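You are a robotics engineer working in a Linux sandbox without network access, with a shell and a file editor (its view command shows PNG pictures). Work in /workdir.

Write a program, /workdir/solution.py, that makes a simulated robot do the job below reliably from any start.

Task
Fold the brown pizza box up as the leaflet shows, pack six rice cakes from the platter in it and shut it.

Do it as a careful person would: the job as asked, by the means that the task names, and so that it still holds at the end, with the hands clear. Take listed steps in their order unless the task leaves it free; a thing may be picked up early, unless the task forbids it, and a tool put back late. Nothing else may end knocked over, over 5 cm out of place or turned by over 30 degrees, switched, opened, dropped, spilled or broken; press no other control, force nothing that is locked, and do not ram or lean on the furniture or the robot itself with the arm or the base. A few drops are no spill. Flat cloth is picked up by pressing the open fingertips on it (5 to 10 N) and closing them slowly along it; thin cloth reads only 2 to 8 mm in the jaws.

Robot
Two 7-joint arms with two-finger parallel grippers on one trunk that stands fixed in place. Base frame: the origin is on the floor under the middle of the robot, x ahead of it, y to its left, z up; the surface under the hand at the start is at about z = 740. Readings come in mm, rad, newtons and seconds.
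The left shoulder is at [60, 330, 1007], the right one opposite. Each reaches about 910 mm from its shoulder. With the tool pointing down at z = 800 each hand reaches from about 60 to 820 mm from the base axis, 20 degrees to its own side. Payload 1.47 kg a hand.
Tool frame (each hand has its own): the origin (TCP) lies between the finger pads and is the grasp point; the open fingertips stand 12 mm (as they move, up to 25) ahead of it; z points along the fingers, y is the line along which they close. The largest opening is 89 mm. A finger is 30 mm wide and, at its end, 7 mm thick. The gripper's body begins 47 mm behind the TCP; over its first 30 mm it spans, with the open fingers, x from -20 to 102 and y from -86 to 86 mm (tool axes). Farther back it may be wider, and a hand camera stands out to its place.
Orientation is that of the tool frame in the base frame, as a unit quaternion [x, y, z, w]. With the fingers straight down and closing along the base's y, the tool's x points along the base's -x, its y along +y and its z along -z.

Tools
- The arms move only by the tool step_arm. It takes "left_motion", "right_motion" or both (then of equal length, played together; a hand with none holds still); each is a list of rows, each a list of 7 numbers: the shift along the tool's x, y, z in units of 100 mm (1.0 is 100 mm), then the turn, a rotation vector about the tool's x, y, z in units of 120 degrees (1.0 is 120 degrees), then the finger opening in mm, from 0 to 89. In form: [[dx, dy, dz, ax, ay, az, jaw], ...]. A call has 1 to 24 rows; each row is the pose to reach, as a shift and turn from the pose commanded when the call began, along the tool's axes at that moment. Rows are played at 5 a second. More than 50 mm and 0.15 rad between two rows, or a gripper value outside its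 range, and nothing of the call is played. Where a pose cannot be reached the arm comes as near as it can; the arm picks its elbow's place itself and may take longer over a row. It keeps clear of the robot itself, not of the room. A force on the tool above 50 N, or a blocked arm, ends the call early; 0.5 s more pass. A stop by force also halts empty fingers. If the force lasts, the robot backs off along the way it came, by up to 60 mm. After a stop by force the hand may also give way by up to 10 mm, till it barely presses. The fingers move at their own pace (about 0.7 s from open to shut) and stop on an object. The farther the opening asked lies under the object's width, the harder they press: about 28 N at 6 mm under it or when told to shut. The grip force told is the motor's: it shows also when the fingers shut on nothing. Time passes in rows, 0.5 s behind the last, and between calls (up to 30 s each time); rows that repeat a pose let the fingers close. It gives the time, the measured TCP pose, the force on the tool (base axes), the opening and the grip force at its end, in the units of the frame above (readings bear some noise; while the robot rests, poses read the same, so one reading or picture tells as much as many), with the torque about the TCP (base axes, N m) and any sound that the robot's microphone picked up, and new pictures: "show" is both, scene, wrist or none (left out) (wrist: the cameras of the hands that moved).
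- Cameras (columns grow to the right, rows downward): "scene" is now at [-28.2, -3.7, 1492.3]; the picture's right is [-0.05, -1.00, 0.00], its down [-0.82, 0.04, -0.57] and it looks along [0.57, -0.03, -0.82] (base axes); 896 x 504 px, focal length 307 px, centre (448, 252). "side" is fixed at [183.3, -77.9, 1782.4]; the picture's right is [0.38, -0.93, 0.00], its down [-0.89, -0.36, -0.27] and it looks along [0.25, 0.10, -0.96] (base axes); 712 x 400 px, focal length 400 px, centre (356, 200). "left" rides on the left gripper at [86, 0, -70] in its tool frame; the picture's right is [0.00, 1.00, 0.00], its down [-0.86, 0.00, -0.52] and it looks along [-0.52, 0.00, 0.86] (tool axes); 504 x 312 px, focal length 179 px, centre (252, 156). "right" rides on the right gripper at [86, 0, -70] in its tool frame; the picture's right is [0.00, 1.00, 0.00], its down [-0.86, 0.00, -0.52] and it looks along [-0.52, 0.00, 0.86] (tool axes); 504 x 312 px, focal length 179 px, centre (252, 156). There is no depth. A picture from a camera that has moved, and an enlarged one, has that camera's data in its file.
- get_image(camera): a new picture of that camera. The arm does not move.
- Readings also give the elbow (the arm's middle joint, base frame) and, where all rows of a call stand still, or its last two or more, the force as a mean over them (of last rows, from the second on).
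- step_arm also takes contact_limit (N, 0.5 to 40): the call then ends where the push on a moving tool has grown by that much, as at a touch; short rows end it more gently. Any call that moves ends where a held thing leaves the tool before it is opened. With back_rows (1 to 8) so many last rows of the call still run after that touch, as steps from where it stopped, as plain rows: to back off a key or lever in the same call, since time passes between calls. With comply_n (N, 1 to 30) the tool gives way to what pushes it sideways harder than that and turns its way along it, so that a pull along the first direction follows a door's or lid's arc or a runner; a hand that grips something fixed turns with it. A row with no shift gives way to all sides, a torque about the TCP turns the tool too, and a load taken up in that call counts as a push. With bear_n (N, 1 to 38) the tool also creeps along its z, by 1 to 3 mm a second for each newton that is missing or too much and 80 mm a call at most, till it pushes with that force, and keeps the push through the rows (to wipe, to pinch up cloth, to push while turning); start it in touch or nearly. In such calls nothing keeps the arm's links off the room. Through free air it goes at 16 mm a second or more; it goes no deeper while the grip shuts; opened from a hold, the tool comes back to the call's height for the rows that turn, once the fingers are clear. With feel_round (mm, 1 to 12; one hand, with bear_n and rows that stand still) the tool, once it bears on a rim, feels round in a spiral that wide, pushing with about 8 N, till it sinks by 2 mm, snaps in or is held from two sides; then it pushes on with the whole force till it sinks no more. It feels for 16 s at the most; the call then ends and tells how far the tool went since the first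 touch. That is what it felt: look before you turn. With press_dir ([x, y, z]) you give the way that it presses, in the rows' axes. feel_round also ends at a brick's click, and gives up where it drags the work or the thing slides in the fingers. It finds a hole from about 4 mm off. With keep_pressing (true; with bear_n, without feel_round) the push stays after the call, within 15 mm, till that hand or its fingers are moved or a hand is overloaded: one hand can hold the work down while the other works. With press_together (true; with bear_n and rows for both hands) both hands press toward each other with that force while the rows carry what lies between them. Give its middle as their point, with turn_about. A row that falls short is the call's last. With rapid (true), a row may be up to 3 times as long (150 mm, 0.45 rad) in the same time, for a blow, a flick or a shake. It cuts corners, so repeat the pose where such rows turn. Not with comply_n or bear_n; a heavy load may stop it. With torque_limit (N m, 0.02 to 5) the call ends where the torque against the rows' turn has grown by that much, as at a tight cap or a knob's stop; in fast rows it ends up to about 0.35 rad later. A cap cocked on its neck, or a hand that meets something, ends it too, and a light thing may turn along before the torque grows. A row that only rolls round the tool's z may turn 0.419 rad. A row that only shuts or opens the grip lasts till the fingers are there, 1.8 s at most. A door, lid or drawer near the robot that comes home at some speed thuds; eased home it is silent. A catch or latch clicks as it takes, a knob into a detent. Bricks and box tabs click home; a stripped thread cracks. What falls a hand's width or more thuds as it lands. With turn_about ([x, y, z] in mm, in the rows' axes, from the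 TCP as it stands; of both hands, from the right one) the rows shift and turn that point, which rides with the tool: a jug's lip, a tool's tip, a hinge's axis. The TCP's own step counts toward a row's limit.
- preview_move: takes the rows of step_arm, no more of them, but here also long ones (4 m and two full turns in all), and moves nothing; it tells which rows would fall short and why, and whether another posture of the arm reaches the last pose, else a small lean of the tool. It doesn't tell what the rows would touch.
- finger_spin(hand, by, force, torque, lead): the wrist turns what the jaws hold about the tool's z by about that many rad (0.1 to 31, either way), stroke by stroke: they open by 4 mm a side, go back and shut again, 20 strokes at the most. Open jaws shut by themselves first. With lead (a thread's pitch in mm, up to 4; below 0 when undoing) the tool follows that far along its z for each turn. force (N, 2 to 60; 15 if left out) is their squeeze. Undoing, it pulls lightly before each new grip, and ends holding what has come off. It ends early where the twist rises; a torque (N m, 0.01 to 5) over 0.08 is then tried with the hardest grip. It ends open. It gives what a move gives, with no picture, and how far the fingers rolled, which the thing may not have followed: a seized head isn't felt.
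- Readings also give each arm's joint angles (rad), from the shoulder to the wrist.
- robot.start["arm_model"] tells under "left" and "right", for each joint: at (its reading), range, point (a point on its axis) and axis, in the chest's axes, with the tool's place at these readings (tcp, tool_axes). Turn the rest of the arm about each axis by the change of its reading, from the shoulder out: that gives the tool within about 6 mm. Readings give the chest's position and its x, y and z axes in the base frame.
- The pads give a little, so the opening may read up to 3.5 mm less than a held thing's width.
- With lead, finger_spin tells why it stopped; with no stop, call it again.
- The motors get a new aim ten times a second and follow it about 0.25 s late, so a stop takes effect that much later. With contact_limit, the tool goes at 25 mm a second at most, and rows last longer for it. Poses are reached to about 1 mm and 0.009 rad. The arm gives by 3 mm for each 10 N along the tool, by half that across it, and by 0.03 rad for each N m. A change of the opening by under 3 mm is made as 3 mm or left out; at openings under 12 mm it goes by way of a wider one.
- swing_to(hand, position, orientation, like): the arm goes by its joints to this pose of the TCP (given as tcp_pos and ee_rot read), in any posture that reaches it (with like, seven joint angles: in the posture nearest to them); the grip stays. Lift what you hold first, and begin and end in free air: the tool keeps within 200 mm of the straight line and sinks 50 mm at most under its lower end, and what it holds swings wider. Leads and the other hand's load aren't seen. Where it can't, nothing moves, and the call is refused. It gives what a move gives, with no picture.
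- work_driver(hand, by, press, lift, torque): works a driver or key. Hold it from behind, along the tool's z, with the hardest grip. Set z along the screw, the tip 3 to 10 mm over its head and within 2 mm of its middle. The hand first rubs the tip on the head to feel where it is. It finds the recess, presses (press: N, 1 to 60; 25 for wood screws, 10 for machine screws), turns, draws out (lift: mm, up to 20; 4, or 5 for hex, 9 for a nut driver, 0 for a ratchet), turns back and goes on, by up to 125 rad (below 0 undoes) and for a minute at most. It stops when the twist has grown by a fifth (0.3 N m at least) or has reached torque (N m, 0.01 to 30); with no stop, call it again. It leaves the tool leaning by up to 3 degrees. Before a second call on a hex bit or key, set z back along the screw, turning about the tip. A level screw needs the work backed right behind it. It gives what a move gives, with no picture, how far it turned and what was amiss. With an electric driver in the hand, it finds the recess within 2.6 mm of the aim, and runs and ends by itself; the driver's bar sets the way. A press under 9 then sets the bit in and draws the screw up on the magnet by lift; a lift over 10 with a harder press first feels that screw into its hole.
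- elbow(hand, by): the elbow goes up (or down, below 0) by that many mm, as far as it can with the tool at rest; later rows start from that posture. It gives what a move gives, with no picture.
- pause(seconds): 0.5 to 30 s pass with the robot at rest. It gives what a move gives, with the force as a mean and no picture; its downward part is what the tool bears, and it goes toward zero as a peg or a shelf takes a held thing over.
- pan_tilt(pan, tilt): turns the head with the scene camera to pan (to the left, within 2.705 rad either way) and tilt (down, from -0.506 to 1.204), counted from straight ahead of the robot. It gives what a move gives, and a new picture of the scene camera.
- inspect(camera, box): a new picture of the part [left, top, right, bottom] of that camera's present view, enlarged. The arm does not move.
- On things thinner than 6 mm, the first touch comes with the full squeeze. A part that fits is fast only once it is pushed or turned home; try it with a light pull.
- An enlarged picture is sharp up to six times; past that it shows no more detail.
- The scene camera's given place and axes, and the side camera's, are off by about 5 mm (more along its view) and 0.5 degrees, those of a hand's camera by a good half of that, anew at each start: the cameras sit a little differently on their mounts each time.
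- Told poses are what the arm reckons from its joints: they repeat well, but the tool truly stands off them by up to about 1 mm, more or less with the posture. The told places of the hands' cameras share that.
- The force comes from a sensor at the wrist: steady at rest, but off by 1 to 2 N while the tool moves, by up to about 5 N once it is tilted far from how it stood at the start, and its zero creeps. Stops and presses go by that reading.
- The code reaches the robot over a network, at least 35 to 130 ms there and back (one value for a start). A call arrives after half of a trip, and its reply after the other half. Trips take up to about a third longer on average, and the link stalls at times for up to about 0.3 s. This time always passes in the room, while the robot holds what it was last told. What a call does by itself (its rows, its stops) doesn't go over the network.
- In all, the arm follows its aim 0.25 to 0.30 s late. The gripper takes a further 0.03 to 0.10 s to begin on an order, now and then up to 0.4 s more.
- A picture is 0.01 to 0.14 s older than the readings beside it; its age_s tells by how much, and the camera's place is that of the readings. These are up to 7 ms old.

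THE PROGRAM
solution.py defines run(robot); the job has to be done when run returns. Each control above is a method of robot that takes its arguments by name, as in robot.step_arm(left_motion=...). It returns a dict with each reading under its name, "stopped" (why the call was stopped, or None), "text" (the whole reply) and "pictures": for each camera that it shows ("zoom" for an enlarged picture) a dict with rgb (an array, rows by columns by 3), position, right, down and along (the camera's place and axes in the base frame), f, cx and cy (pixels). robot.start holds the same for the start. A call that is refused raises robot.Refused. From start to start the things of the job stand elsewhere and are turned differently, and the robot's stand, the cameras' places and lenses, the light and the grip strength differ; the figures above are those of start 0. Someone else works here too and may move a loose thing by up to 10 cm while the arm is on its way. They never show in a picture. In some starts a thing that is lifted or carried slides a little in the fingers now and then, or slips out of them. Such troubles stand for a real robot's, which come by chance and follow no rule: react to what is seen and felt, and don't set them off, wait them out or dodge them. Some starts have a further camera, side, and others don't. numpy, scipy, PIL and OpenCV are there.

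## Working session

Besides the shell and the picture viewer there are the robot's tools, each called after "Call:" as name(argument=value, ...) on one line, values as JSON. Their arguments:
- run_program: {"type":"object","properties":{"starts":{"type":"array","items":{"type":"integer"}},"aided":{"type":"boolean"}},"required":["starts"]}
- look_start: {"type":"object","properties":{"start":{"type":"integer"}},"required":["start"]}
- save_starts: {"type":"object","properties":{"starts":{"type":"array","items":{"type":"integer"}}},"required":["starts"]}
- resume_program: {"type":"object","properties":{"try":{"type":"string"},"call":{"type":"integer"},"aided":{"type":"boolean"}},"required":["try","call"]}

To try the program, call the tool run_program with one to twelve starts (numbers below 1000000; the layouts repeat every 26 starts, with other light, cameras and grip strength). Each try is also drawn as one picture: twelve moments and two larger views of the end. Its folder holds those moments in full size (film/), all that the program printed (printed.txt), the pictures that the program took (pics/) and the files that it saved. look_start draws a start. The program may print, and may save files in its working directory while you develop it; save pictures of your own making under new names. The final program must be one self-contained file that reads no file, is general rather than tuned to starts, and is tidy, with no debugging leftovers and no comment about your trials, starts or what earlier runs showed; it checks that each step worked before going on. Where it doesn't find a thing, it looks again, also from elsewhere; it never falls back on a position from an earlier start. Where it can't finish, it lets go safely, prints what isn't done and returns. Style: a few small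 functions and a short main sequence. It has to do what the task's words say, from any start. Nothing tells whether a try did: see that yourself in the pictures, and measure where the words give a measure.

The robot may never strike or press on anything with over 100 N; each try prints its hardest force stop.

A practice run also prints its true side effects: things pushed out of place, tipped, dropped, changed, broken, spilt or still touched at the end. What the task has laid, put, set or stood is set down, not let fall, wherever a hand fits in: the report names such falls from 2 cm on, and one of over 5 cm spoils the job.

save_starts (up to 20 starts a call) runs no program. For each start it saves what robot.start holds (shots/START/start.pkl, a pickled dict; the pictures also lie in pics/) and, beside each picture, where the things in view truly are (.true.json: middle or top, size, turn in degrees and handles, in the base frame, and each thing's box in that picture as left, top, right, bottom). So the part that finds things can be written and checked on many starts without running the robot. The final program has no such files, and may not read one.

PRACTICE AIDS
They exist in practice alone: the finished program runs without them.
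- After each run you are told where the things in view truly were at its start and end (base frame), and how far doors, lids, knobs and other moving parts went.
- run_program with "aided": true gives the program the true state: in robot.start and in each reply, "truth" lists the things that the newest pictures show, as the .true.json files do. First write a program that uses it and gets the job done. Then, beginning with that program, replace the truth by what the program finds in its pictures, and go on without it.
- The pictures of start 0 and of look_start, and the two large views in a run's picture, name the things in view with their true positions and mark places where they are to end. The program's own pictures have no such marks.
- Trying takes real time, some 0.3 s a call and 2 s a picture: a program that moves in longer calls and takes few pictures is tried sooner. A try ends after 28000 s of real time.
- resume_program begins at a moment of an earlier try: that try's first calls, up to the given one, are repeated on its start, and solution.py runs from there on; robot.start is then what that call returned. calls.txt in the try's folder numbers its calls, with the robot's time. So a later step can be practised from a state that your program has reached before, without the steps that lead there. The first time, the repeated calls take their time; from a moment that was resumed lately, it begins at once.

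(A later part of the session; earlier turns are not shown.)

```bash
cd /workdir; cat dev/a2.py; cat dev/loc.py
```

```text
OVERHANG = 48


def unit(v):
    return v / np.linalg.norm(v)


def span(a, b, step=8):
    return np.linspace(a, b, int(np.ceil(abs(b - a) / step)) + 1)


def ramp(x, a, b, fa, fb):
    return np.interp(x, [a, b], [fa, fb])


def drawn_back(pose, by):
    return shifted(pose, -by * pose.R.apply(Z))


def over(rig, hand, pose, height=80):
    """The way up to a clear height, across, and down to a pose."""
    start = rig.aim[hand]
    lift = [shifted(q, Z * max(0, TABLE + height + 25 - q.p[2])) for q in (start, pose)]
    return [lift[0], lift[1], pose]


def bear(rig, hand, point, R, newtons, jaw=0):
    free = rig.force(hand)
    rig.move(step=7, **{hand: touch(point - 0.45 * newtons * Z, R, -Z, jaw)})
    missing = newtons - (rig.force(hand) - free)[2]
    if missing > 4:
        rig.move(step=6, **{hand: shifted(rig.aim[hand], -Z * min(10, missing / 1.8))})
    print('press', hand, rig.force(hand) - free)


def press(rig, hand, point, R, newtons=22, jaw=0):
    rig.move(**{hand: over(rig, hand, touch(point + 8 * Z, R, -Z, jaw), 65)})
    bear(rig, hand, point, R, newtons, jaw)


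def behind(box, name, u, v, R, depth, facing=None):
    """The closed fingers at a panel's outer face, reaching `depth` past the spot (u, v) of its edge."""
    normal, along = box.way(0, 0, 1, name), R.apply(Z)
    inward = unit(along - max(0, along @ normal) * normal)
    return touch(box.at(u, v, -CARD / 2, name) + depth * inward, R, normal if facing is None else unit(normal + facing))


def drag(rig, box, x):
    def spot(b, off, z):
        return tip_at(b.at(135.3 + off, 68, z - 1.5), b.tool(1, 180, 30), 89, -15)
    goal = box.but(x=x, yaw=0)
    rig.swing('left', spot(box, 15, 60))
    rig.swing('right', Pose(vec(x - 60, box['y'] - 250, 900), tool(0), 0))
    rig.move(step=15, left=spot(box, 15, -1))
    rig.move(step=20, left=[spot(goal, 0, -1), spot(goal, 8, 0), spot(goal, 8, 40)])
    box.update(goal)


def pull(rig, box):
    drag(rig, box, rig.edge + OVERHANG)


def wall_pose(box, s, angle, lean, v):
    name = "nS" if s < 0 else "fS"
    R = box.tool(0, 90 - 90 * s, ramp(angle, 90 - lean, 90, lean, 0))
    return behind(box.but(**{name: angle}), name, 136.5 * s, v, R, ramp(angle, 90, 130, 13, 10))


def start_far_wall(rig, box, tilt=42):
    def lifted(angle):
        R = box.tool(0, 180, 35)
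        edge = box.at(86.5, -20) + turn(box.way(0, 1), angle).apply(box.way(-223, 0, -1.5))
        return tip_at(edge + 15 * R.apply(Z), R, 0, 15)
    press(rig, 'left', box.at(116, 20, 1.5), box.tool(0, 90, 15), 20)
    hook = shifted(lifted(0), box.way(-5, 0, 0))
    rig.move(right=over(rig, 'right', drawn_back(hook, 35), 30))
    rig.move(step=25, right=[hook] + [lifted(a) for a in span(0, tilt, 5)])
    angles = span(tilt, 0, 5)
    rig.move(step=25, right=[lifted(a) for a in angles] + [hook],
             left=[touch(box.at(116, 20, 1.5 + np.interp(a, [0, 20, 32], [12, 1, -8])), rig.aim['left'].R, -Z) for a in angles])
    rig.move(step=10, left=shifted(rig.aim['left'], 35 * Z))


def overfold(rig, box, hand, pose, first, top, seconds):
    rig.move(step=20, **{hand: [pose(a) for a in span(first, top, 9)]})
    rig.last = rig.robot.pause(seconds=seconds)
    peek(rig, box, hand, 'held', False); brief(rig, 'max', hand)
    back = [pose(a) for a in span(top, 80, 18)]
    rig.move(**{hand: back + [shifted(back[-1], 30 * Z + (pose(65).p - back[-1].p))]})


def fold_near_wall(rig, box):
    press(rig, 'left', box.at(0, 30, 1.5), box.tool(0, 90, 35), 24)
    overfold(rig, box, 'right', lambda a: wall_pose(box, -1, a, 35, -20), 0, 147, 7)


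def fold_far_wall(rig, box):
    def pose(angle):
        return wall_pose(box, 1, angle, 12, 25)
    rig.move(left=over(rig, 'left', shifted(pose(17), box.way(15, 0, 60))))
    press(rig, 'right', box.at(0, -30, 1.5), box.tool(0, -90, 35), 24)
    rig.move(step=25, left=shifted(pose(17), box.way(15, 0)))
    overfold(rig, box, 'left', pose, 17, 153, 7)


def fold_ear(rig, box, hand, s, e):
    """s: near or far side, e: front or back."""
    def spot(inward, beyond, jaw, z=7):
        return tip_at(box.at(s * (86.5 - inward + jaw / 2), e * (88 + beyond), z), box.tool(90 * e), jaw)
    way = [spot(-60, 48, 0), spot(-10, 53, 0), spot(15, 44, 0), spot(28, 28, 0), spot(32, 22, 20), spot(34, 17, 50), spot(35, 3, 50), spot(33, -2, 40), spot(30, -8, 33), spot(20, -18, 23)]
    way += [spot(8, -24, 10)] * 4 if e > 0 else [spot(19, -19, 22)] * 2
    rig.move(**{hand: over(rig, hand, way[0], 60)})
    rig.move(step=26, **{hand: way[1:] + [spot(24, -20, 28), spot(38, -16, 43), spot(38, -16, 43, 62)]})


def back_ears(rig, box):
    for s in (1, -1):
        fold_ear(rig, box, 'left', s, 1); peek(rig, box, 'left', 'ear')


def front_ears(rig, box):
    rig.move(right=[shifted(rig.aim['right'], 80 * Z), tip_at(box.at(100, -150, 75), box.tool(-90), 0)])
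    press(rig, 'left', box.at(0, 60, 1.5), box.tool(0, 90, 38))
    for s in (1, -1):
        fold_ear(rig, box, 'right', s, -1); peek(rig, box, 'right', 'ear')


def raise_front(rig, box):
    def pose(angle):
        return behind(box.but(FW=angle, WT=0, IW=0), "IW", -82, -178, box.tool(0, 180, 35), 17, box.way(0, 0.3))
    hook = shifted(pose(0), box.way(-6, 0, -3))
    rig.move(right=over(rig, 'right', drawn_back(hook, 35), 60))
    rig.move(step=25, right=[hook] + [pose(a) for a in span(0, 92)])
    peek(rig, box, 'right', 'raised', False)
    rig.move(right=[pose(a) for a in span(92, 36, 14)] + [shifted(pose(36), box.way(-15, -15))])


def grip_pose(box, name, station, angle, reach, jaw=0, offset=0):
    """Jaws on both faces of a panel that stands at `angle`, the tips `reach` from its crease."""
    b, panel = box.but(**{name: angle}), PANELS[name]
    normal, axis = b.way(0, 0, 1, name), b.way(*panel.axis, on=name)
    radial = np.cross(normal, axis)
    R = Rotation.from_matrix(np.column_stack([np.cross(normal, radial), -normal, -radial]))
    point = b.at(*(panel.pivot + station * np.abs(panel.axis)), on=name) + reach * radial + offset * normal
    return Pose(point + 24.2 * radial, R, jaw)


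def crease_front(rig, box):
    wall = box["FW"]

    def at(top, jaw=7, rise=0):
        return grip_pose(box.but(FW=wall + rise, WT=top / 8), "IW", 0, top * 7 / 8, 13, jaw)
    rig.move(right=over(rig, 'right', drawn_back(at(0, 40), 50), 110))
    rig.move(step=20, right=at(0, 40))
    rig.move(right=[at(0)] + [at(a, 7, a / 15) for a in span(0, 85)] + [at(85, 7, 6)] * 3)
    peek(rig, box, 'right', 'max', False); brief(rig, 'max', 'right')
    end = at(45, 30)
    rig.move(right=[at(a) for a in span(85, 45)] + [end, drawn_back(end, 45)])


def roll_front(rig, box):
    def spot(v, z, jaw, lean):
        return tip_at(box.at(0, v, z), box.tool(0, -90, lean), jaw, 0, -jaw / 2)
    way = [spot(-160, 72, 55, 25), spot(-140, 74, 55, 25), spot(-105, 80, 55, 25), spot(-78, 72, 52, 25), spot(-62, 55, 46, 25), spot(-56, 42, 40, 15), spot(-55, 25, 39, 5), spot(-58, 14, 36, 0), spot(-70, 12, 24, 0), spot(-83, 12, 10, 0)]
    rig.move(right=[shifted(way[0], 35 * Z), way[0]])
    rig.move(step=14, right=way[1:6])
    peek(rig, box, 'right', 'half', False)
    rig.move(step=8, options=dict(contact_limit=20), right=way[6:8]) and rig.move(step=8, right=way[8:] + [shifted(way[-1], jaw=0)] * 2)
    brief(rig, 'click', 'right')


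def seat_tabs(rig, box):
    if box['WT'] < 80:
        rig.move(step=3, right=shifted(rig.aim['right'], -8 * Z)); brief(rig, 'slide', 'right'); peek(rig, box, 'right', 'slid')
    if box['WT'] < 80:
        R = box.tool(90, 60, 35)
        rig.move(left=[shifted(rig.aim['left'], 90 * Z), touch(box.at(72, -87, 75), R, -Z)])
        rig.move(step=5, options=dict(contact_limit=30), left=touch(box.at(72, -87, 36), R, -Z)); brief(rig, 'top', 'left'); peek(rig, box, 'right', 'top')
        rig.move(left=shifted(rig.aim['left'], 40 * Z))
    rig.move(right=[shifted(rig.aim['right'], jaw=35)] * 2 + [shifted(rig.aim['right'], 60 * Z, 35)]); brief(rig, 'open', 'right')


def raise_lid(rig, box):
    def pose(angle):
        R = box.tool(0, 90, ramp(angle, 50, 90, 35, 0))
        return behind(box.but(BW=angle, LID=min(angle, 8)), "LID", -100, 298, R, 17)
    hook = shifted(pose(0), box.way(0, 9, -3))
    rig.move(left=over(rig, 'left', drawn_back(hook, 40), 70))
    press(rig, 'right', box.at(0, 20, 1.5), box.tool(0, -90, 35))
    rig.move(step=30, left=[hook] + [pose(a) for a in span(0, 90, 7)])
    peek(rig, box, 'left', 'raised', False)
    rig.move(left=[pose(a) for a in span(90, 25, 11)] + [shifted(pose(25), box.way(-50, 20))])


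def fold_far_wing(rig, box):
    flat, rest = box.but(BW=0, LID=0), box["BW"]

    def pose(angle):
        return behind(flat.but(fW=angle), "fW", 124, 268, box.tool(0, 0, ramp(angle, 60, 90, 30, 0)), ramp(angle, 30, 120, 20, 9))

    def down(angle, above=0):
        return touch(box.but(BW=angle, LID=0).at(10, 228, 1.5, "LID") + above * Z, box.tool(0, -60, 35), -Z)
    rig.move(left=[Pose(rig.aim['left'].p + 40 * Y, rig.aim['left'].R, 0), shifted(pose(35), box.way(-150, 160, 130)), shifted(pose(35), box.way(50, 60, 100)), shifted(pose(35), box.way(50, 0)), pose(35)],
             right=[shifted(rig.aim['right'], 110 * Z), down(rest, 40)])
    rig.move(step=14, right=[down(a) for a in span(rest, 0, 6)] + [down(0, -10)]); brief(rig, 'down', 'right')
    peek(rig, box, 'left', 'down', False)
    overfold(rig, box, 'left', pose, 35, 180, 1)


def fold_flap(rig, box):
    flat = box.but(BW=0, LID=0)

    def pose(angle):
        u = ramp(angle, 40, 85, min(-72, rig.edge - box.at(0, 350)[0] - 20), 0)
        return behind(flat.but(FL=angle), "FL", u, 354, box.tool(0, 90, ramp(angle, 55, 90, 35, 0)), ramp(angle, 20, 120, 20, 9))
    hook = shifted(pose(0), box.way(0, 9, -3))
    rig.move(left=over(rig, 'left', drawn_back(hook, 40), 60))
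    rig.move(step=25, left=hook)
    overfold(rig, box, 'left', pose, 0, 182, 4)


def fold_near_wing(rig, box):
    flat = box.but(BW=0, LID=0)

    def pose(angle):
        return behind(flat.but(nW=angle), "nW", -116, ramp(angle, 70, 110, 292, 275), box.tool(0, 90, ramp(angle, 70, 150, 35, 15)), 16, box.way(0.3 * (angle < 90), 0))
    hook = shifted(pose(0), box.way(0, 9, -3))
    rig.move(left=over(rig, 'left', drawn_back(hook, 40), 60))
    rig.move(step=25, left=hook)
    overfold(rig, box, 'left', pose, 0, 180, 1)


def let_lid_up(rig, box):
    rig.move(left=shifted(rig.aim['left'], box.way(0, 170, 80)))
    rig.move(step=14, right=[touch(box.but(BW=a, LID=0).at(10, 228, 1.5, "LID"), rig.aim['right'].R, -Z) for a in span(0, 45, 6)])


STEPS = [(pull, 'left'), (start_far_wall, 'left'), (fold_near_wall, 'right'), (fold_far_wall, 'left'), (back_ears, 'left'), (front_ears, 'right'), (raise_front, 'right'), (crease_front, 'right'), (roll_front, 'right'), (seat_tabs, 'right'),
         (raise_lid, 'left'), (fold_far_wing, 'left'), (fold_flap, 'left'), (fold_near_wing, 'left'), (let_lid_up, 'right')]

import sys,time,pickle,os; sys.path.insert(0,'/workdir/dev')
from sim import Robot
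def go(files,start=0,first=0,last=99,glob={},tag='',**kw):
    src=''.join(open(f'/workdir/dev/{f}.py').read() for f in files.split()); G=dict(LOCAL=True,RANGE=(first,last),**glob); exec(compile(src,'sol','exec'),G)
    r=Robot(start,**kw); os.makedirs('/tmp/ck',exist_ok=True)
    r.keep=lambda i,aim: pickle.dump((r.save(),{h:tuple(a) for h,a in aim.items()}),open(f'/tmp/ck/{start}_{i}{tag}.pkl','wb'))
    if first:
        S,aim=pickle.load(open(f'/tmp/ck/{start}_{first}{tag}.pkl','rb')); r.load(S); r.aims={h:G['Pose'](*a) for h,a in aim.items()}
    try: G['run'](r)
    except Exception:
        import traceback; traceback.print_exc()
    print('END',round(r.d.time,1),G['fmt'](G['truth'](r.reply())),'maxF',round(r.maxF,1),'near',round(r.near)); r.G=G; return r
```

```bash
cd /workdir; cat dev/sim.py
```

```text
"""Local stand-in for the robot: my own rough model, for debugging motions."""
import numpy as np, mujoco, pickle, cv2
from scipy.spatial.transform import Rotation as Ro
from scipy.spatial import ConvexHull
def mir(p): return [(-a,b) for a,b in p]
def sym(p): return p+mir(p)[::-1]
WING=[(82,147.5),(90.5,149.7),(98.5,155.5),(107.5,165.7),(116,179),(124,192),(124,289),(82,305)]
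FE=[(89.5,-88),(134,-88),(134,-127),(124,-147),(89.5,-147)]
BE=[(89.5,88),(134,88),(134,124),(124,144),(89.5,144)]
SW=[(86.5,-88),(136.5,-88),(136.5,88),(86.5,88)]
# name: parent, pivot, axis, outline, crease length, long name
PAN={'box':(None,(0,0),None,sym([(86.5,-91.5),(86.5,91.5)]),0,''),
'nS':('box',(-86.5,0),(0,1,0),mir(SW),176,'left side'),'fS':('box',(86.5,0),(0,-1,0),SW,176,'right side'),
'nFE':('nS',(-112,-88),(-1,0,0),mir(FE),44.5,'left front ear'),'fFE':('fS',(112,-88),(-1,0,0),FE,44.5,'right front ear'),
'nBE':('nS',(-112,88),(1,0,0),mir(BE),44.5,'left back ear'),'fBE':('fS',(112,88),(1,0,0),BE,44.5,'right back ear'),
'FW':('box',(0,-91.5),(-1,0,0),sym([(87,-91.5),(87,-141.5)]),174,'front wall'),
'WT':('FW',(0,-141.5),(-1,0,0),sym([(83,-141.5),(83,-148.5)]),166,'wall top'),
'IW':('WT',(0,-148.5),(-1,0,0),sym([(83,-148.5),(81,-195.5)]),166,'inner wall'),
'BW':('box',(0,91.5),(1,0,0),sym([(86.5,91.5),(86.5,141.5)]),173,'back wall'),
'LID':('BW',(0,141.5),(1,0,0),sym([(82,141.5),(82,314)]),164,'lid'),
'nW':('LID',(-82,226),(0,1,0),mir(WING),158,'left lid wing'),'fW':('LID',(82,226),(0,-1,0),WING,158,'right lid wing'),
'FL':('LID',(0,314),(1,0,0),sym([(77,314),(65.5,354)]),154,'lid flap')}
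def tip(w): return np.interp(w,[0,15,30,45,60,75,89],[24.2,24.9,24.8,23.4,20.7,17,12.1])
def f(a): return ' '.join(f'{x:.6g}' for x in np.ravel(a))
def boxv(x,y,z): return [(a,b,c) for a in x for b in y for c in z]
class Refused(Exception): pass
class Kin:
    def __init__(s,m,z0=1007):
        s.q0=np.array(m['at']); s.lim=np.array(m['range']); s.pt=np.array(m['point'])+[0,0,z0]; s.ax=np.array(m['axis']); s.ax/=np.linalg.norm(s.ax,axis=1)[:,None]
        s.tcp=np.array(m['tcp'])+[0,0,z0]; s.R=Ro.from_matrix(np.array(m['tool_axes']).T).as_matrix()
    def fk(s,q):
        R=np.eye(3); t=np.zeros(3); P=[];A=[]
        for p,a,d in zip(s.pt,s.ax,q-s.q0):
            P.append(R@p+t); A.append(R@a); r=cv2.Rodrigues(a*d)[0]; t=t+R@(p-r@p); R=R@r
        return R@s.tcp+t,R@s.R,np.array(P),np.array(A)
    def ik(s,q,p,R,n=40,pref=None):
        q=q.copy()
        for i in range(n):
            p1,R1,P,A=s.fk(q); e=np.r_[(p-p1)/300,cv2.Rodrigues(R@R1.T)[0].ravel()]
            if np.abs(e).max()<3e-4 and (pref is None or i>0): break
            J=np.vstack([np.cross(A,p1-P).T/300,A.T]); Ji=J.T@np.linalg.inv(J@J.T+1e-3*np.eye(6)); d=Ji@e
            if pref is not None and i<n/2: d+=(np.eye(7)-Ji@J)@((pref-q)*[0,0,1,0,1,0,0])*0.2
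            q=np.clip(q+d*min(1,.3/max(1e-9,np.abs(d).max())),s.lim[:,0]+.03,s.lim[:,1]-.03)
        return q,np.linalg.norm(e[:3])*300,np.degrees(np.linalg.norm(e[3:]))
def segdist(a,b,c,d):
    t=np.linspace(0,1,12)[:,None]; return np.linalg.norm((a+(b-a)*t)[:,None]-(c+(d-c)*t)[None],axis=2).min()
class Robot:
    Refused=Refused
    def __init__(s,start=0,mu=.5,mut=.48,My=.24,back=.47,seed=0,cake_kg=.05,verbose=True,pictures=False,shift=(0,0,0)):
        import json
        st=pickle.load(open(f'/workdir/shots/{start}/start.pkl','rb')); B,PL=json.load(open('/workdir/dev/layouts.json'))[str(start)]
        s.edge=PL[0]-200; s.st=st; s.rng=np.random.default_rng(seed); s.verbose=verbose; s.pictures=pictures; s.back=back; s.PL=PL
        meshes={}; s.draw=[]
        def geom(name,v,col,extra='',collide=True):
            v=np.array(v,float)/1000; meshes[name]=v; s.draw.append((name,v,col))
            return f'<geom name="{name}" type="mesh" mesh="{name}" {extra}/>'
        def bgeom(name,x,y,z,col,extra=''):
            c=np.array([np.mean(x),np.mean(y),np.mean(z)])/1000; h=np.abs([np.diff(x),np.diff(y),np.diff(z)]).ravel()/2000
            s.draw.append((name,np.array(boxv(x,y,z))/1000,col)); return f'<geom name="{name}" type="box" pos="{f(c)}" size="{f(h)}" {extra}/>'
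        def panel(n):
            par,piv,ax,out,L,_=PAN[n]; o=np.array(out)-piv
            ex=f'density="245" friction="{mu} .005 .0001"'; col=(170,135,90)
            if len(o)==4 and len(set(o[:,0]))==2: g=bgeom(n,(o[:,0].min(),o[:,0].max()),(o[:,1].min(),o[:,1].max()),(-1.5,1.5),col,ex)
            else: g=geom(n,[(a,b,c) for a,b in o for c in(-1.5,1.5)],col,ex)
            kids=''.join(panel(k) for k in PAN if PAN[k][0]==n)
            if par is None: return f'<body name="box" pos="{(B[0]+shift[0])/1000} {(B[1]+shift[1])/1000} .7415" euler="0 0 {shift[2]}"><freejoint name="box"/>{g}{kids}</body>'
            pos=(np.array(piv)-PAN[par][1])/1000
            return f'<body name="{n}" pos="{f(pos)} 0"><joint name="{n}" axis="{f(ax)}" damping="{L*1.5e-5}" armature="{L*3e-7}" range="-90 178"/>{g}{kids}</body>'
        def hand(h):
            ex=f'contype="2" conaffinity="1" mass="0" friction="{mu} .005 .0001"'; k=(45,45,48); t=''
            for i,sg in enumerate((-1,1)):
                pl=[(x,sg*y,z) for x in(-15,15) for y,z in((0,-39),(0,-2),(2,0),(7,0),(7,-39))]
                t+=f'<body name="{h}f{i}" gravcomp="1"><inertial pos="0 0 0" mass=".1" diaginertia="1e-4 1e-4 1e-4"/><joint name="{h}f{i}" type="slide" axis="0 {sg} 0" range="0 .0445" damping="60" armature="1"/>'+bgeom(f'{h}p{i}',(-15,15),(0,sg*7),(-39,-2),k,ex)+bgeom(f'{h}t{i}',(-15,15),(sg*2,sg*7),(-6,0),k,ex)+bgeom(f'{h}c{i}',(-8.5,8.5),(sg*3,sg*13),(-45,-8),k,ex)+geom(f'{h}l{i}',[(x,sg*y,z) for x in(-15,15) for y,z in((2,-42),(17,-42),(41,-62),(41,-72),(6,-72))],k,ex)+'</body>'
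            t+=bgeom(f'{h}palm',(-22,22),(-48,48),(-100,-47),(200,200,205),ex)+bgeom(f'{h}body',(-38,38),(-48,48),(-250,-85),(225,225,228),ex)+bgeom(f'{h}cam',(72,102),(-22,22),(-95,-58),k,ex)+bgeom(f'{h}stalk',(20,90),(-10,10),(-115,-90),k,ex)+bgeom(f'{h}bb',(-55,-35),(-15,15),(-100,-72),k,ex)
            return f'<body name="{h}" gravcomp="1"><joint type="free" name="{h}"/><inertial pos="0 0 0" mass="2" diaginertia=".02 .02 .02"/>{t}</body>'
        w=bgeom('table',(s.edge,s.edge+700),(B[1]-640,B[1]+570),(720,740),(200,200,190),f'friction="{mut} .005 .0001" priority="1"')
        w+=f'<body name="platter" pos="{PL[0]/1000} {PL[1]/1000} .74"><freejoint/>'+bgeom('pl',(-117,117),(-75,75),(0,4),(120,120,125),'density="2500"')+''.join(bgeom(f'pl{i}',x,y,(4,12),(120,120,125),'mass="0"') for i,(x,y) in enumerate([((-117,117),(73,75)),((-117,117),(-75,-73)),((115,117),(-75,75)),((-117,-115),(-75,75))]))+'</body>'
        for i in range(6): w+=f'<body name="cake{i}" pos="{(PL[0]+75*(i//2-1))/1000} {(PL[1]+37*(i%2*2-1))/1000} .758" euler="0 0 {-90+s.rng.uniform(-4,4)}"><freejoint/>'+bgeom(f'cake{i}',(-22,22),(-20,20),(-14,14),(240,236,225),f'mass="{cake_kg}" friction=".6 .005 .0001"')+bgeom(f'st{i}',(-10,10),(-10,10),(14,14.2),(120,30,35),'contype="0" conaffinity="0" mass="0"')+'</body>'
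        w+=panel('box')+hand('left')+hand('right')
        xml=f'''<mujoco><option timestep=".001" cone="elliptic" impratio="5" integrator="implicitfast"><flag multiccd="enable"/></option><default><geom solref=".004 1" solimp=".97 .995 .0005" friction=".4 .005 .0001"/></default>
        <asset>{''.join(f'<mesh name="{n}" vertex="{f(v)}"/>' for n,v in meshes.items())}</asset><worldbody>{w}</worldbody>
        <contact><exclude body1="FW" body2="IW"/></contact>
        <equality>{''.join(f'<joint joint1="{h}f0" joint2="{h}f1" solref=".004 1"/>' for h in('left','right'))}<connect name="latch" site1="a" site2="b" active="false" solref=".005 1"/></equality></mujoco>'''
        xml=xml.replace('<joint name="IW"','<site name="a" pos="0 -.05 0"/><joint name="IW"').replace('<freejoint name="box"/>','<freejoint name="box"/><site name="b" pos="0 -.0845 0"/>')
        s.m=m=mujoco.MjModel.from_xml_string(xml); s.d=d=mujoco.MjData(m)
        s.J=[n for n in PAN if n!='box']; s.jid=[m.joint(n).id for n in s.J]; s.qa=m.jnt_qposadr[s.jid]; s.My=np.array([My*PAN[n][4]/176*(1.3 if n=='WT' else 1) for n in s.J]); s.rest=np.zeros(len(s.J)); s.el=np.full(len(s.J),np.radians(14))
        s.H={}
        for h in('left','right'):
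            j=m.joint(h); a=j.qposadr[0]; v=j.dofadr[0]; p=np.array(st[h+'_tcp_pos']); R=Ro.from_quat(st[h+'_ee_rot'])
            d.qpos[a:a+3]=p/1000; d.qpos[a+3:a+7]=np.roll(R.as_quat(),1); m.dof_damping[v:v+3]=200; m.dof_damping[v+3:v+6]=2.5
            fa=[m.joint(f'{h}f{i}').qposadr[0] for i in(0,1)]; d.qpos[fa]=.0444
            s.H[h]=dict(a=a,v=v,b=m.body(h).id,cmd=(p,R),aim=[p/1000,np.roll(R.as_quat(),1)],lag=[p/1000,np.roll(R.as_quat(),1)],jaw=88.7,ja=88.7,fa=fa,fv=[m.joint(f'{h}f{i}').dofadr[0] for i in(0,1)],fb=[m.body(f'{h}f{i}').id for i in(0,1)],kin=Kin(st['arm_model'][h]),q=np.array(st[h+'_joint angles']),g=0)
        s.faces=[]
        for n,v,col in s.draw:
            hl=ConvexHull(v); eq=np.unique(np.round(hl.equations,5)+0.,axis=0)
            for e in eq:
                pts=v[np.abs(v@e[:3]+e[3])<2e-5]
                if len(pts)<3: continue
                c=pts.mean(0); x=pts[0]-c; y=np.cross(e[:3],x); s.faces.append((m.geom(n).bodyid[0],pts[np.argsort(np.arctan2((pts-c)@y,(pts-c)@x))]*1000,e[:3],col))
        s.film=[]; s.said=set(); s.maxF=0; s.sound=''; s.hist=[]; s.near=1e9
        s.run(.1); s.d.time=0; s.start=s.reply(show=['scene','left','right']); s.start['arm_model']=st['arm_model']
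    def say(s,key,t):
        if s.verbose and (key,int(s.d.time/3)) not in s.said: s.said.add((key,int(s.d.time/3))); print(f'  [sim {s.d.time:.1f}]',t)
    def run(s,T):
        m,d=s.m,s.d; r=np.zeros(3)
        for _ in range(int(round(T/.005))):
            for h,H in s.H.items():
                a=H['a']; L=H['lag']; L[0]=L[0]+(H['aim'][0]-L[0])*.045; q=H['aim'][1]; q=q*np.sign(q@L[1]); q=L[1]+(q-L[1])*.045; L[1]=q/np.sqrt(q@q)
                mujoco.mju_subQuat(r,L[1],d.qpos[a+3:a+7]); v=H['v']
                d.qfrc_applied[v:v+3]=2500*(L[0]-d.qpos[a:a+3]); d.qfrc_applied[v+3:v+6]=33*r
                w=d.qpos[H['fa'][0]]*2000; H['ja']+=min(.65,max(-.65,H['jaw']-H['ja']))
                g=max(-24,min(24,(H['ja']-w-(3 if H['jaw']<1 else 0))*9)); H['g']=-g; d.qfrc_applied[H['fv']]=g; m.body_pos[H['fb'],2]=tip(w)/1000
            th=d.qpos[s.qa]; up=th-s.rest>s.el
            s.el=np.where(up,np.maximum(s.el,s.back*th+.035),s.el); s.el=np.where(th-s.rest>s.el*.97,np.maximum(np.maximum(.2,.38*th),s.el-(s.el-.38*th)*.005/4),s.el); s.rest=np.clip(s.rest,th-s.el,th+np.where(s.rest>.1,.12,s.el))
            m.qpos_spring[s.qa]=s.rest; m.jnt_stiffness[s.jid]=s.My/s.el
            mujoco.mj_step(m,d,5)
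            if not d.eq_active[2] and np.linalg.norm(d.site_xpos[0]-d.site_xpos[1])<.0035: d.eq_active[2]=1; s.sound='click'
    def pose(s,h): a=s.H[h]['a']; return s.d.qpos[a:a+3]*1000,Ro.from_quat(np.roll(s.d.qpos[a+3:a+7],-1))
    def force(s,h): v=s.H[h]['v']; return s.d.qfrc_constraint[v:v+3].copy()
    def angles(s): return {n:np.degrees(s.d.qpos[a]) for n,a in zip(s.J,s.qa)}
    def truth(s):
        out=[]
        def body(n,name):
            b=s.d.body(n); R=b.xmat.reshape(3,3); return dict(name=name,centre=np.round(b.xpos*1000,1).tolist(),yaw=round(np.degrees(np.arctan2(R[1,0],R[0,0])),1),tilt=round(np.degrees(np.arccos(min(1,R[2,2])))))
        out.append(body('box','brown pizza box')); p=body('platter','platter'); p['yaw']-=90; out.append(p); out+=[body(f'cake{i}','rice cake') for i in range(6)]
        return out+[dict(name='brown pizza box '+PAN[n][5],now=a) for n,a in s.angles().items()]
    def cam(s,n):
        if n in s.H:
            p,R=s.pose(n); return dict(position=p+R.apply([86,0,-70]),right=R.apply([0,1,0]),down=R.apply([-.856,0,-.517]),along=R.apply([-.517,0,.856]),f=179,cx=252,cy=156,size=(504,312))
        c={k:v for k,v in s.st['pictures'][n].items() if k!='rgb'}; c['size']=s.st['pictures'][n]['rgb'].shape[1::-1]; return c
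    def render(s,c,lines=True):
        W,H=c['size']; img=np.full((H,W,3),70,np.uint8); zb=np.zeros((H,W),np.float32); M=np.array([c['right'],c['down'],c['along']])
        for b,pts,n,col in s.faces:
            R=s.d.xmat[b].reshape(3,3); P=(pts@R.T+s.d.xpos[b]*1000-c['position'])@M.T; nw=R@n; nc=M@nw; k=nc@P[0]
            if k>=0 or P[:,2].max()<16: continue
            if P[:,2].min()<15:
                Q=[]
                for a,e in zip(P,np.roll(P,-1,0)):
                    if a[2]>=15: Q.append(a)
                    if (a[2]>=15)!=(e[2]>=15): Q.append(a+(e-a)*(15-a[2])/(e[2]-a[2]))
                P=np.array(Q)
            uv=P[:,:2]/P[:,2:]*c['f']+[c['cx'],c['cy']]-.5; lo=np.maximum(0,np.floor(uv.min(0))).astype(int); hi=np.minimum([W,H],np.ceil(uv.max(0))+1).astype(int)
            if (hi<=lo).any(): continue
            mk=np.zeros((hi-lo)[::-1],np.uint8); poly=np.round((uv-lo)*16).astype(np.int32); cv2.fillConvexPoly(mk,poly,1,8,4)
            if lines: cv2.polylines(mk,[poly],True,2,1,8,4)
            iz=(nc[0]*(np.arange(lo[0],hi[0])+.5-c['cx'])[None]/c['f']+nc[1]*(np.arange(lo[1],hi[1])+.5-c['cy'])[:,None]/c['f']+nc[2])/k
            iz=np.clip(iz,1/P[:,2].max(),1/P[:,2].min()); sl=np.s_[lo[1]:hi[1],lo[0]:hi[0]]; ok=(mk>0)&(iz>zb[sl]); zb[sl][ok]=iz[ok]
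            cc=np.array(col)*(.72+.28*(nw@[-.35,.25,.9])); img[sl][ok]=cc; img[sl][ok&(mk==2)]=cc*.55
        return img
    def view(s,az=200,el=30,dist=900,at=None,size=(440,330),f=800):
        at=s.d.body('box').xpos*1000+[0,0,60] if at is None else np.array(at); a,e=np.radians([az,el]); al=-np.array([np.cos(a)*np.cos(e),np.sin(a)*np.cos(e),np.sin(e)]); r=np.cross(al,[0,0,1]); r/=np.linalg.norm(r)
        return s.render(dict(position=at-al*dist,right=r,down=np.cross(al,r),along=al,f=f,cx=size[0]/2,cy=size[1]/2,size=size))
    def reply(s,stopped=None,show=()):
        r=dict(stopped=stopped,text=f'sound: {s.sound}' if s.sound else '',time_s=round(s.d.time,1),pictures={},truth=s.truth()); s.sound=''
        for h,H in s.H.items():
            p,R=s.pose(h); r.update({h+'_tcp_pos':p.round(1).tolist(),h+'_ee_rot':R.as_quat().tolist(),h+'_wrist_force':s.force(h).round(1).tolist(),h+'_gripper_width':round(s.d.qpos[H['fa'][0]]*2000,1),h+'_grip_force':round(max(0,H['g']),1),h+'_joint angles':H['q'].round(3).tolist()})
        for n in show:
            c=s.cam(n); c['rgb']=s.render(c,False) if s.pictures else np.zeros(c['size'][::-1]+(3,),np.uint8); r['pictures'][n]=c
        return r
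    def check(s):
        m,d=s.m,s.d; fr=np.zeros(6)
        for i,c in enumerate(d.contact):
            a,b=sorted([m.geom(c.geom1).name,m.geom(c.geom2).name],key=lambda n:not n.startswith(('left','right')))
            if a.startswith(('left','right')):
                part=a.replace('left','').replace('right','')
                if part not in('p0','p1','c0','c1','t0','t1') or b.startswith('pl') or (b=='table' and part[0]!='t'):
                    mujoco.mj_contactForce(m,d,i,fr)
                    if fr[0]>.3: s.say((a,b),f'{a} touches {b} {fr[0]:.1f} N')
        gs={h:[g for g in range(m.ngeom) if m.geom(g).name.startswith(h)] for h in s.H}
        if np.linalg.norm(s.pose('left')[0]-s.pose('right')[0])<260:
            dm=min((mujoco.mj_geomDistance(m,d,a,b,.03,None),a,b) for a in gs['left'] for b in gs['right']); s.near=min(s.near,dm[0]*1000)
            if dm[0]<.02: s.say('hh',f'hands {dm[0]*1000:.0f} mm apart: {m.geom(dm[1]).name} {m.geom(dm[2]).name}')
        L,R=[H['kin'].fk(H['q'])[2][[3,4,6]] for H in s.H.values()]
        dd=min(segdist(L[i],L[i+1],R[j],R[j+1]) for i in(0,1) for j in(0,1))
        if dd<125: s.say('aa',f'arm axes {dd:.0f} mm apart')
    def aim(s,h,p,R): s.H[h]['aim']=[p/1000,np.roll(R.as_quat(),1)]
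    def step_arm(s,left_motion=None,right_motion=None,show='none',contact_limit=None,rapid=False,**kw):
        M={h:np.array(v,float) for h,v in(('left',left_motion),('right',right_motion)) if v is not None}; n=len(next(iter(M.values()))); k=3 if rapid else 1
        if not 1<=n<=24 or any(len(v)!=n for v in M.values()): raise Refused('rows')
        P={}
        for h,v in M.items():
            p0,R0=s.H[h]['cmd']; P[h]=[(p0,R0)]+[(p0+R0.apply(r[:3]*100),R0*Ro.from_rotvec(r[3:6]*np.radians(120))) for r in v]
            if v[:,6].min()<0 or v[:,6].max()>89: raise Refused('jaw')
            for (a,A),(b,Bq) in zip(P[h],P[h][1:]):
                rv=(A.inv()*Bq).as_rotvec()
                if np.linalg.norm(a-b)>50.01*k or np.linalg.norm(rv)>.1501*k: raise Refused(f'row too long {np.linalg.norm(a-b):.0f} {np.linalg.norm(rv):.3f}')
        s.run(.06); F0={h:s.force(h) for h in M}; stop=None
        for i in range(n):
            T=.2
            for h in M:
                H=s.H[h]; H['q'],ep,er=H['kin'].ik(H['q'],P[h][i+1][0],P[h][i+1][1].as_matrix(),pref=np.zeros(7))
                if ep>1 or er>.5: s.say('ik'+h,f'{h} UNREACHABLE by {ep:.0f} mm {er:.0f} deg at {P[h][i+1][0].round()} q={H["q"].round(2)}')
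                d=np.linalg.norm(P[h][i+1][0]-P[h][i][0])
                if contact_limit: T=max(T,d/25)
                if d<1e-6 and (P[h][i+1][1]*P[h][i][1].inv()).magnitude()<1e-6 and M[h][i,6]!=H['jaw']: T=max(T,abs(M[h][i,6]-H['jaw'])/130+.15)
                H['jaw']=M[h][i,6]
            K=int(round(T/.04)); rv={h:(P[h][i][1].inv()*P[h][i+1][1]).as_rotvec() for h in M}
            for j in range(1,K+1):
                for h in M: s.aim(h,P[h][i][0]+(P[h][i+1][0]-P[h][i][0])*j/K,P[h][i][1]*Ro.from_rotvec(rv[h]*j/K))
                s.run(.04)
                for h in s.H:
                    F=s.force(h); s.maxF=max(s.maxF,np.linalg.norm(F))
                    if np.linalg.norm(F)>50: stop=f'force on {h}'
                    if contact_limit and h in M and np.linalg.norm(F-F0[h])>contact_limit: stop='contact'
                if stop: break
            s.check(); s.hist.append((s.d.time,s.d.qpos.copy(),s.m.body_pos.copy()))
            if stop: break
        for h in M:
            s.H[h]['cmd']=s.pose(h) if stop else P[h][-1]; s.H[h]['cmd']=(s.H[h]['cmd'][0].copy(),s.H[h]['cmd'][1]); s.aim(h,*s.H[h]['cmd'])
        s.run(.5); s.hist.append((s.d.time,s.d.qpos.copy(),s.m.body_pos.copy()))
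        return s.reply(stop,{'none':[],'scene':['scene'],'wrist':list(M),'both':['scene',*M]}[show])
    def swing_to(s,hand,position,orientation,like=None):
        H=s.H[hand]; p=np.array(position,float); R=Ro.from_quat(orientation); best=[]
        for q7 in(None,-2.5,0,2.5):
            q=np.array(like if like is not None else H['q'],float); q0=q.copy(); q[6]=q[6] if q7 is None else q7
            q,ep,er=H['kin'].ik(q,p,R.as_matrix(),200)
            if ep<1 and er<.5: best.append((np.linalg.norm(q-q0),q))
        if not best: raise Refused('unreachable')
        q1=min(best,key=lambda b:b[0])[1]; K=int(max(25,np.abs(q1-H['q']).max()*25))
        for j in range(1,K+1):
            a,A,_,_=H['kin'].fk(H['q']+(q1-H['q'])*j/K); s.aim(hand,a,Ro.from_matrix(A)); s.run(.04)
        H['q']=q1; H['cmd']=(p,R); s.aim(hand,p,R); s.run(.5); return s.reply()
    def pause(s,seconds): s.run(seconds); return s.reply()
    def get_image(s,camera): s.run(.08); return s.reply(show=[camera])
    def inspect(s,camera,box):
        c=s.cam(camera); k=c['size'][0]/(box[2]-box[0]); c.update(f=c['f']*k,cx=(c['cx']-box[0])*k,cy=(c['cy']-box[1])*k,size=(c['size'][0],int((box[3]-box[1])*k)))
        c['rgb']=s.render(c,False) if s.pictures else np.zeros(c['size'][::-1]+(3,),np.uint8); r=s.reply(); r['pictures']['zoom']=c; return r
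    def save(s): return (s.d.qpos.copy(),s.d.qvel.copy(),s.d.time,s.d.eq_active.copy(),s.rest.copy(),s.el.copy(),{h:{k:v for k,v in H.items() if k!='kin'} for h,H in s.H.items()})
    def load(s,S):
        s.d.qpos[:],s.d.qvel[:],s.d.time,s.d.eq_active[:],s.rest,s.el=S[:6]
        for h in s.H: s.H[h].update(S[6][h])
        s.run(.05); s.start=s.reply()
    def sheet(s,t0=0,t1=1e9,n=12,cols=4,out='/workdir/my/s.png',**kw):
        from PIL import Image
        hs=[h for h in s.hist if t0<=h[0]<=t1]; keep=s.d.qpos.copy(); ims=[]
        for i in np.linspace(0,len(hs)-1,n).round().astype(int):
            t,q,bp=hs[i]; s.d.qpos[:]=q; s.m.body_pos[:]=bp; mujoco.mj_kinematics(s.m,s.d); im=s.view(**kw); cv2.putText(im,f'{t:.1f}',(4,16),0,.55,(255,255,0),2); ims.append(im)
        s.d.qpos[:]=keep; mujoco.mj_kinematics(s.m,s.d)
        Image.fromarray(np.vstack([np.hstack(ims[i:i+cols]) for i in range(0,n,cols)])).save(out)
```

View /workdir/start0/pics/000_scene.png

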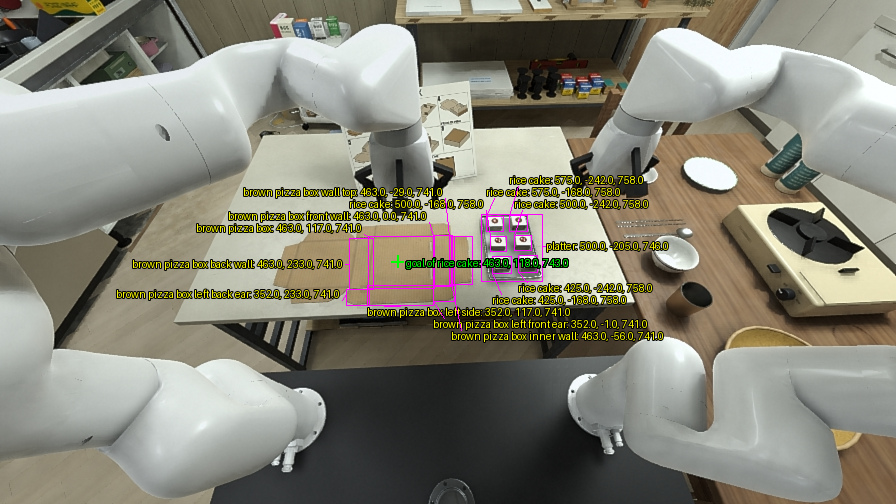

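```bash
cd /workdir; ls runs; ls my | head -80; cat dev/tools.py; cat sheet.py; cat pr.sh
```

```text
003_start0
004_start0
005_start0
006_start0
007_start0
008_start0
009_start0
010_start0
011_start0
012_start0
014_start0
014_start26
014_start52
015_start0
015_start12
015_start2
015_start26
016_start0
016_start2
leaf.png
m0.png
m18.png
m9.png
s.png
top.png
import numpy as np, json, cv2
from PIL import Image
def load(path):
    c=json.load(open(path.replace('.png','.json')))
    for k in ('position','right','down','along'): c[k]=np.array(c[k])
    c['rgb']=np.array(Image.open(path).convert('RGB'))
    return c
def proj(c,P):
    d=np.asarray(P,float)-c['position']; z=d@c['along']
    return np.stack([c['cx']+c['f']*(d@c['right'])/z,c['cy']+c['f']*(d@c['down'])/z],-1)
def back(c,uv,z):
    uv=np.asarray(uv,float)
    d=c['along']+((uv[...,0:1]-c['cx'])*c['right']+(uv[...,1:2]-c['cy'])*c['down'])/c['f']
    return c['position']+d*((z-c['position'][2])/d[...,2:3])
def top(c,x0,x1,y0,y1,z,s=2):
    xs=x1-(np.arange(int((x1-x0)*s))+.5)/s; ys=y1-(np.arange(int((y1-y0)*s))+.5)/s
    Xg,Yg=np.meshgrid(xs,ys,indexing='ij')
    uv=proj(c,np.stack([Xg,Yg,np.full_like(Xg,z)],-1)).astype(np.float32)-0.5
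    return cv2.remap(c['rgb'],uv[...,0],uv[...,1],cv2.INTER_CUBIC)
import glob,os,sys
def sheet(files,out,cols=3,w=640):
    ims=[Image.open(f).convert('RGB') for f in files]
    ims=[im.resize((w,int(im.height*w/im.width))) for im in ims]
    h=max(im.height for im in ims); rows=(len(ims)+cols-1)//cols
    W=np.zeros((rows*h,cols*w,3),np.uint8)
    for i,(im,f) in enumerate(zip(ims,files)):
        a=np.array(im); cv2.putText(a,os.path.basename(f)[:-4],(4,16),0,.55,(255,255,0),2)
        W[(i//cols)*h:(i//cols)*h+a.shape[0],(i%cols)*w:(i%cols+1)*w]=a
    Image.fromarray(W).save(out)
def lastrun(): return sorted(glob.glob('/workdir/runs/*'))[-1]
import sys; sys.path.insert(0,'/workdir/dev')
from tools import *
a=sys.argv[1:]
run=lastrun() if a[0]=='-' else glob.glob(f'/workdir/runs/{a[0]}*')[0]
fs=sorted(glob.glob(f'{run}/pics/*{a[1] if a[1]!="all" else ""}.png')); fs=[f for f in fs if not os.path.basename(f).startswith('000')]
n=len(fs)
if len(a)>2: fs=eval(f'fs[{a[2]}]')
sheet(fs,'/workdir/my/s.png',int(a[3]) if len(a)>3 else 3,int(a[4]) if len(a)>4 else 560); print(run,n,len(fs))
#!/bin/bash
d=${1:--}; if [ "$d" = "-" ]; then d=$(ls -d /workdir/runs/* | tail -1); else d=$(ls -d /workdir/runs/$d*|head -1); fi
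grep -v "joints allow" $d/log.txt | cut -c1-${2:-260}
```

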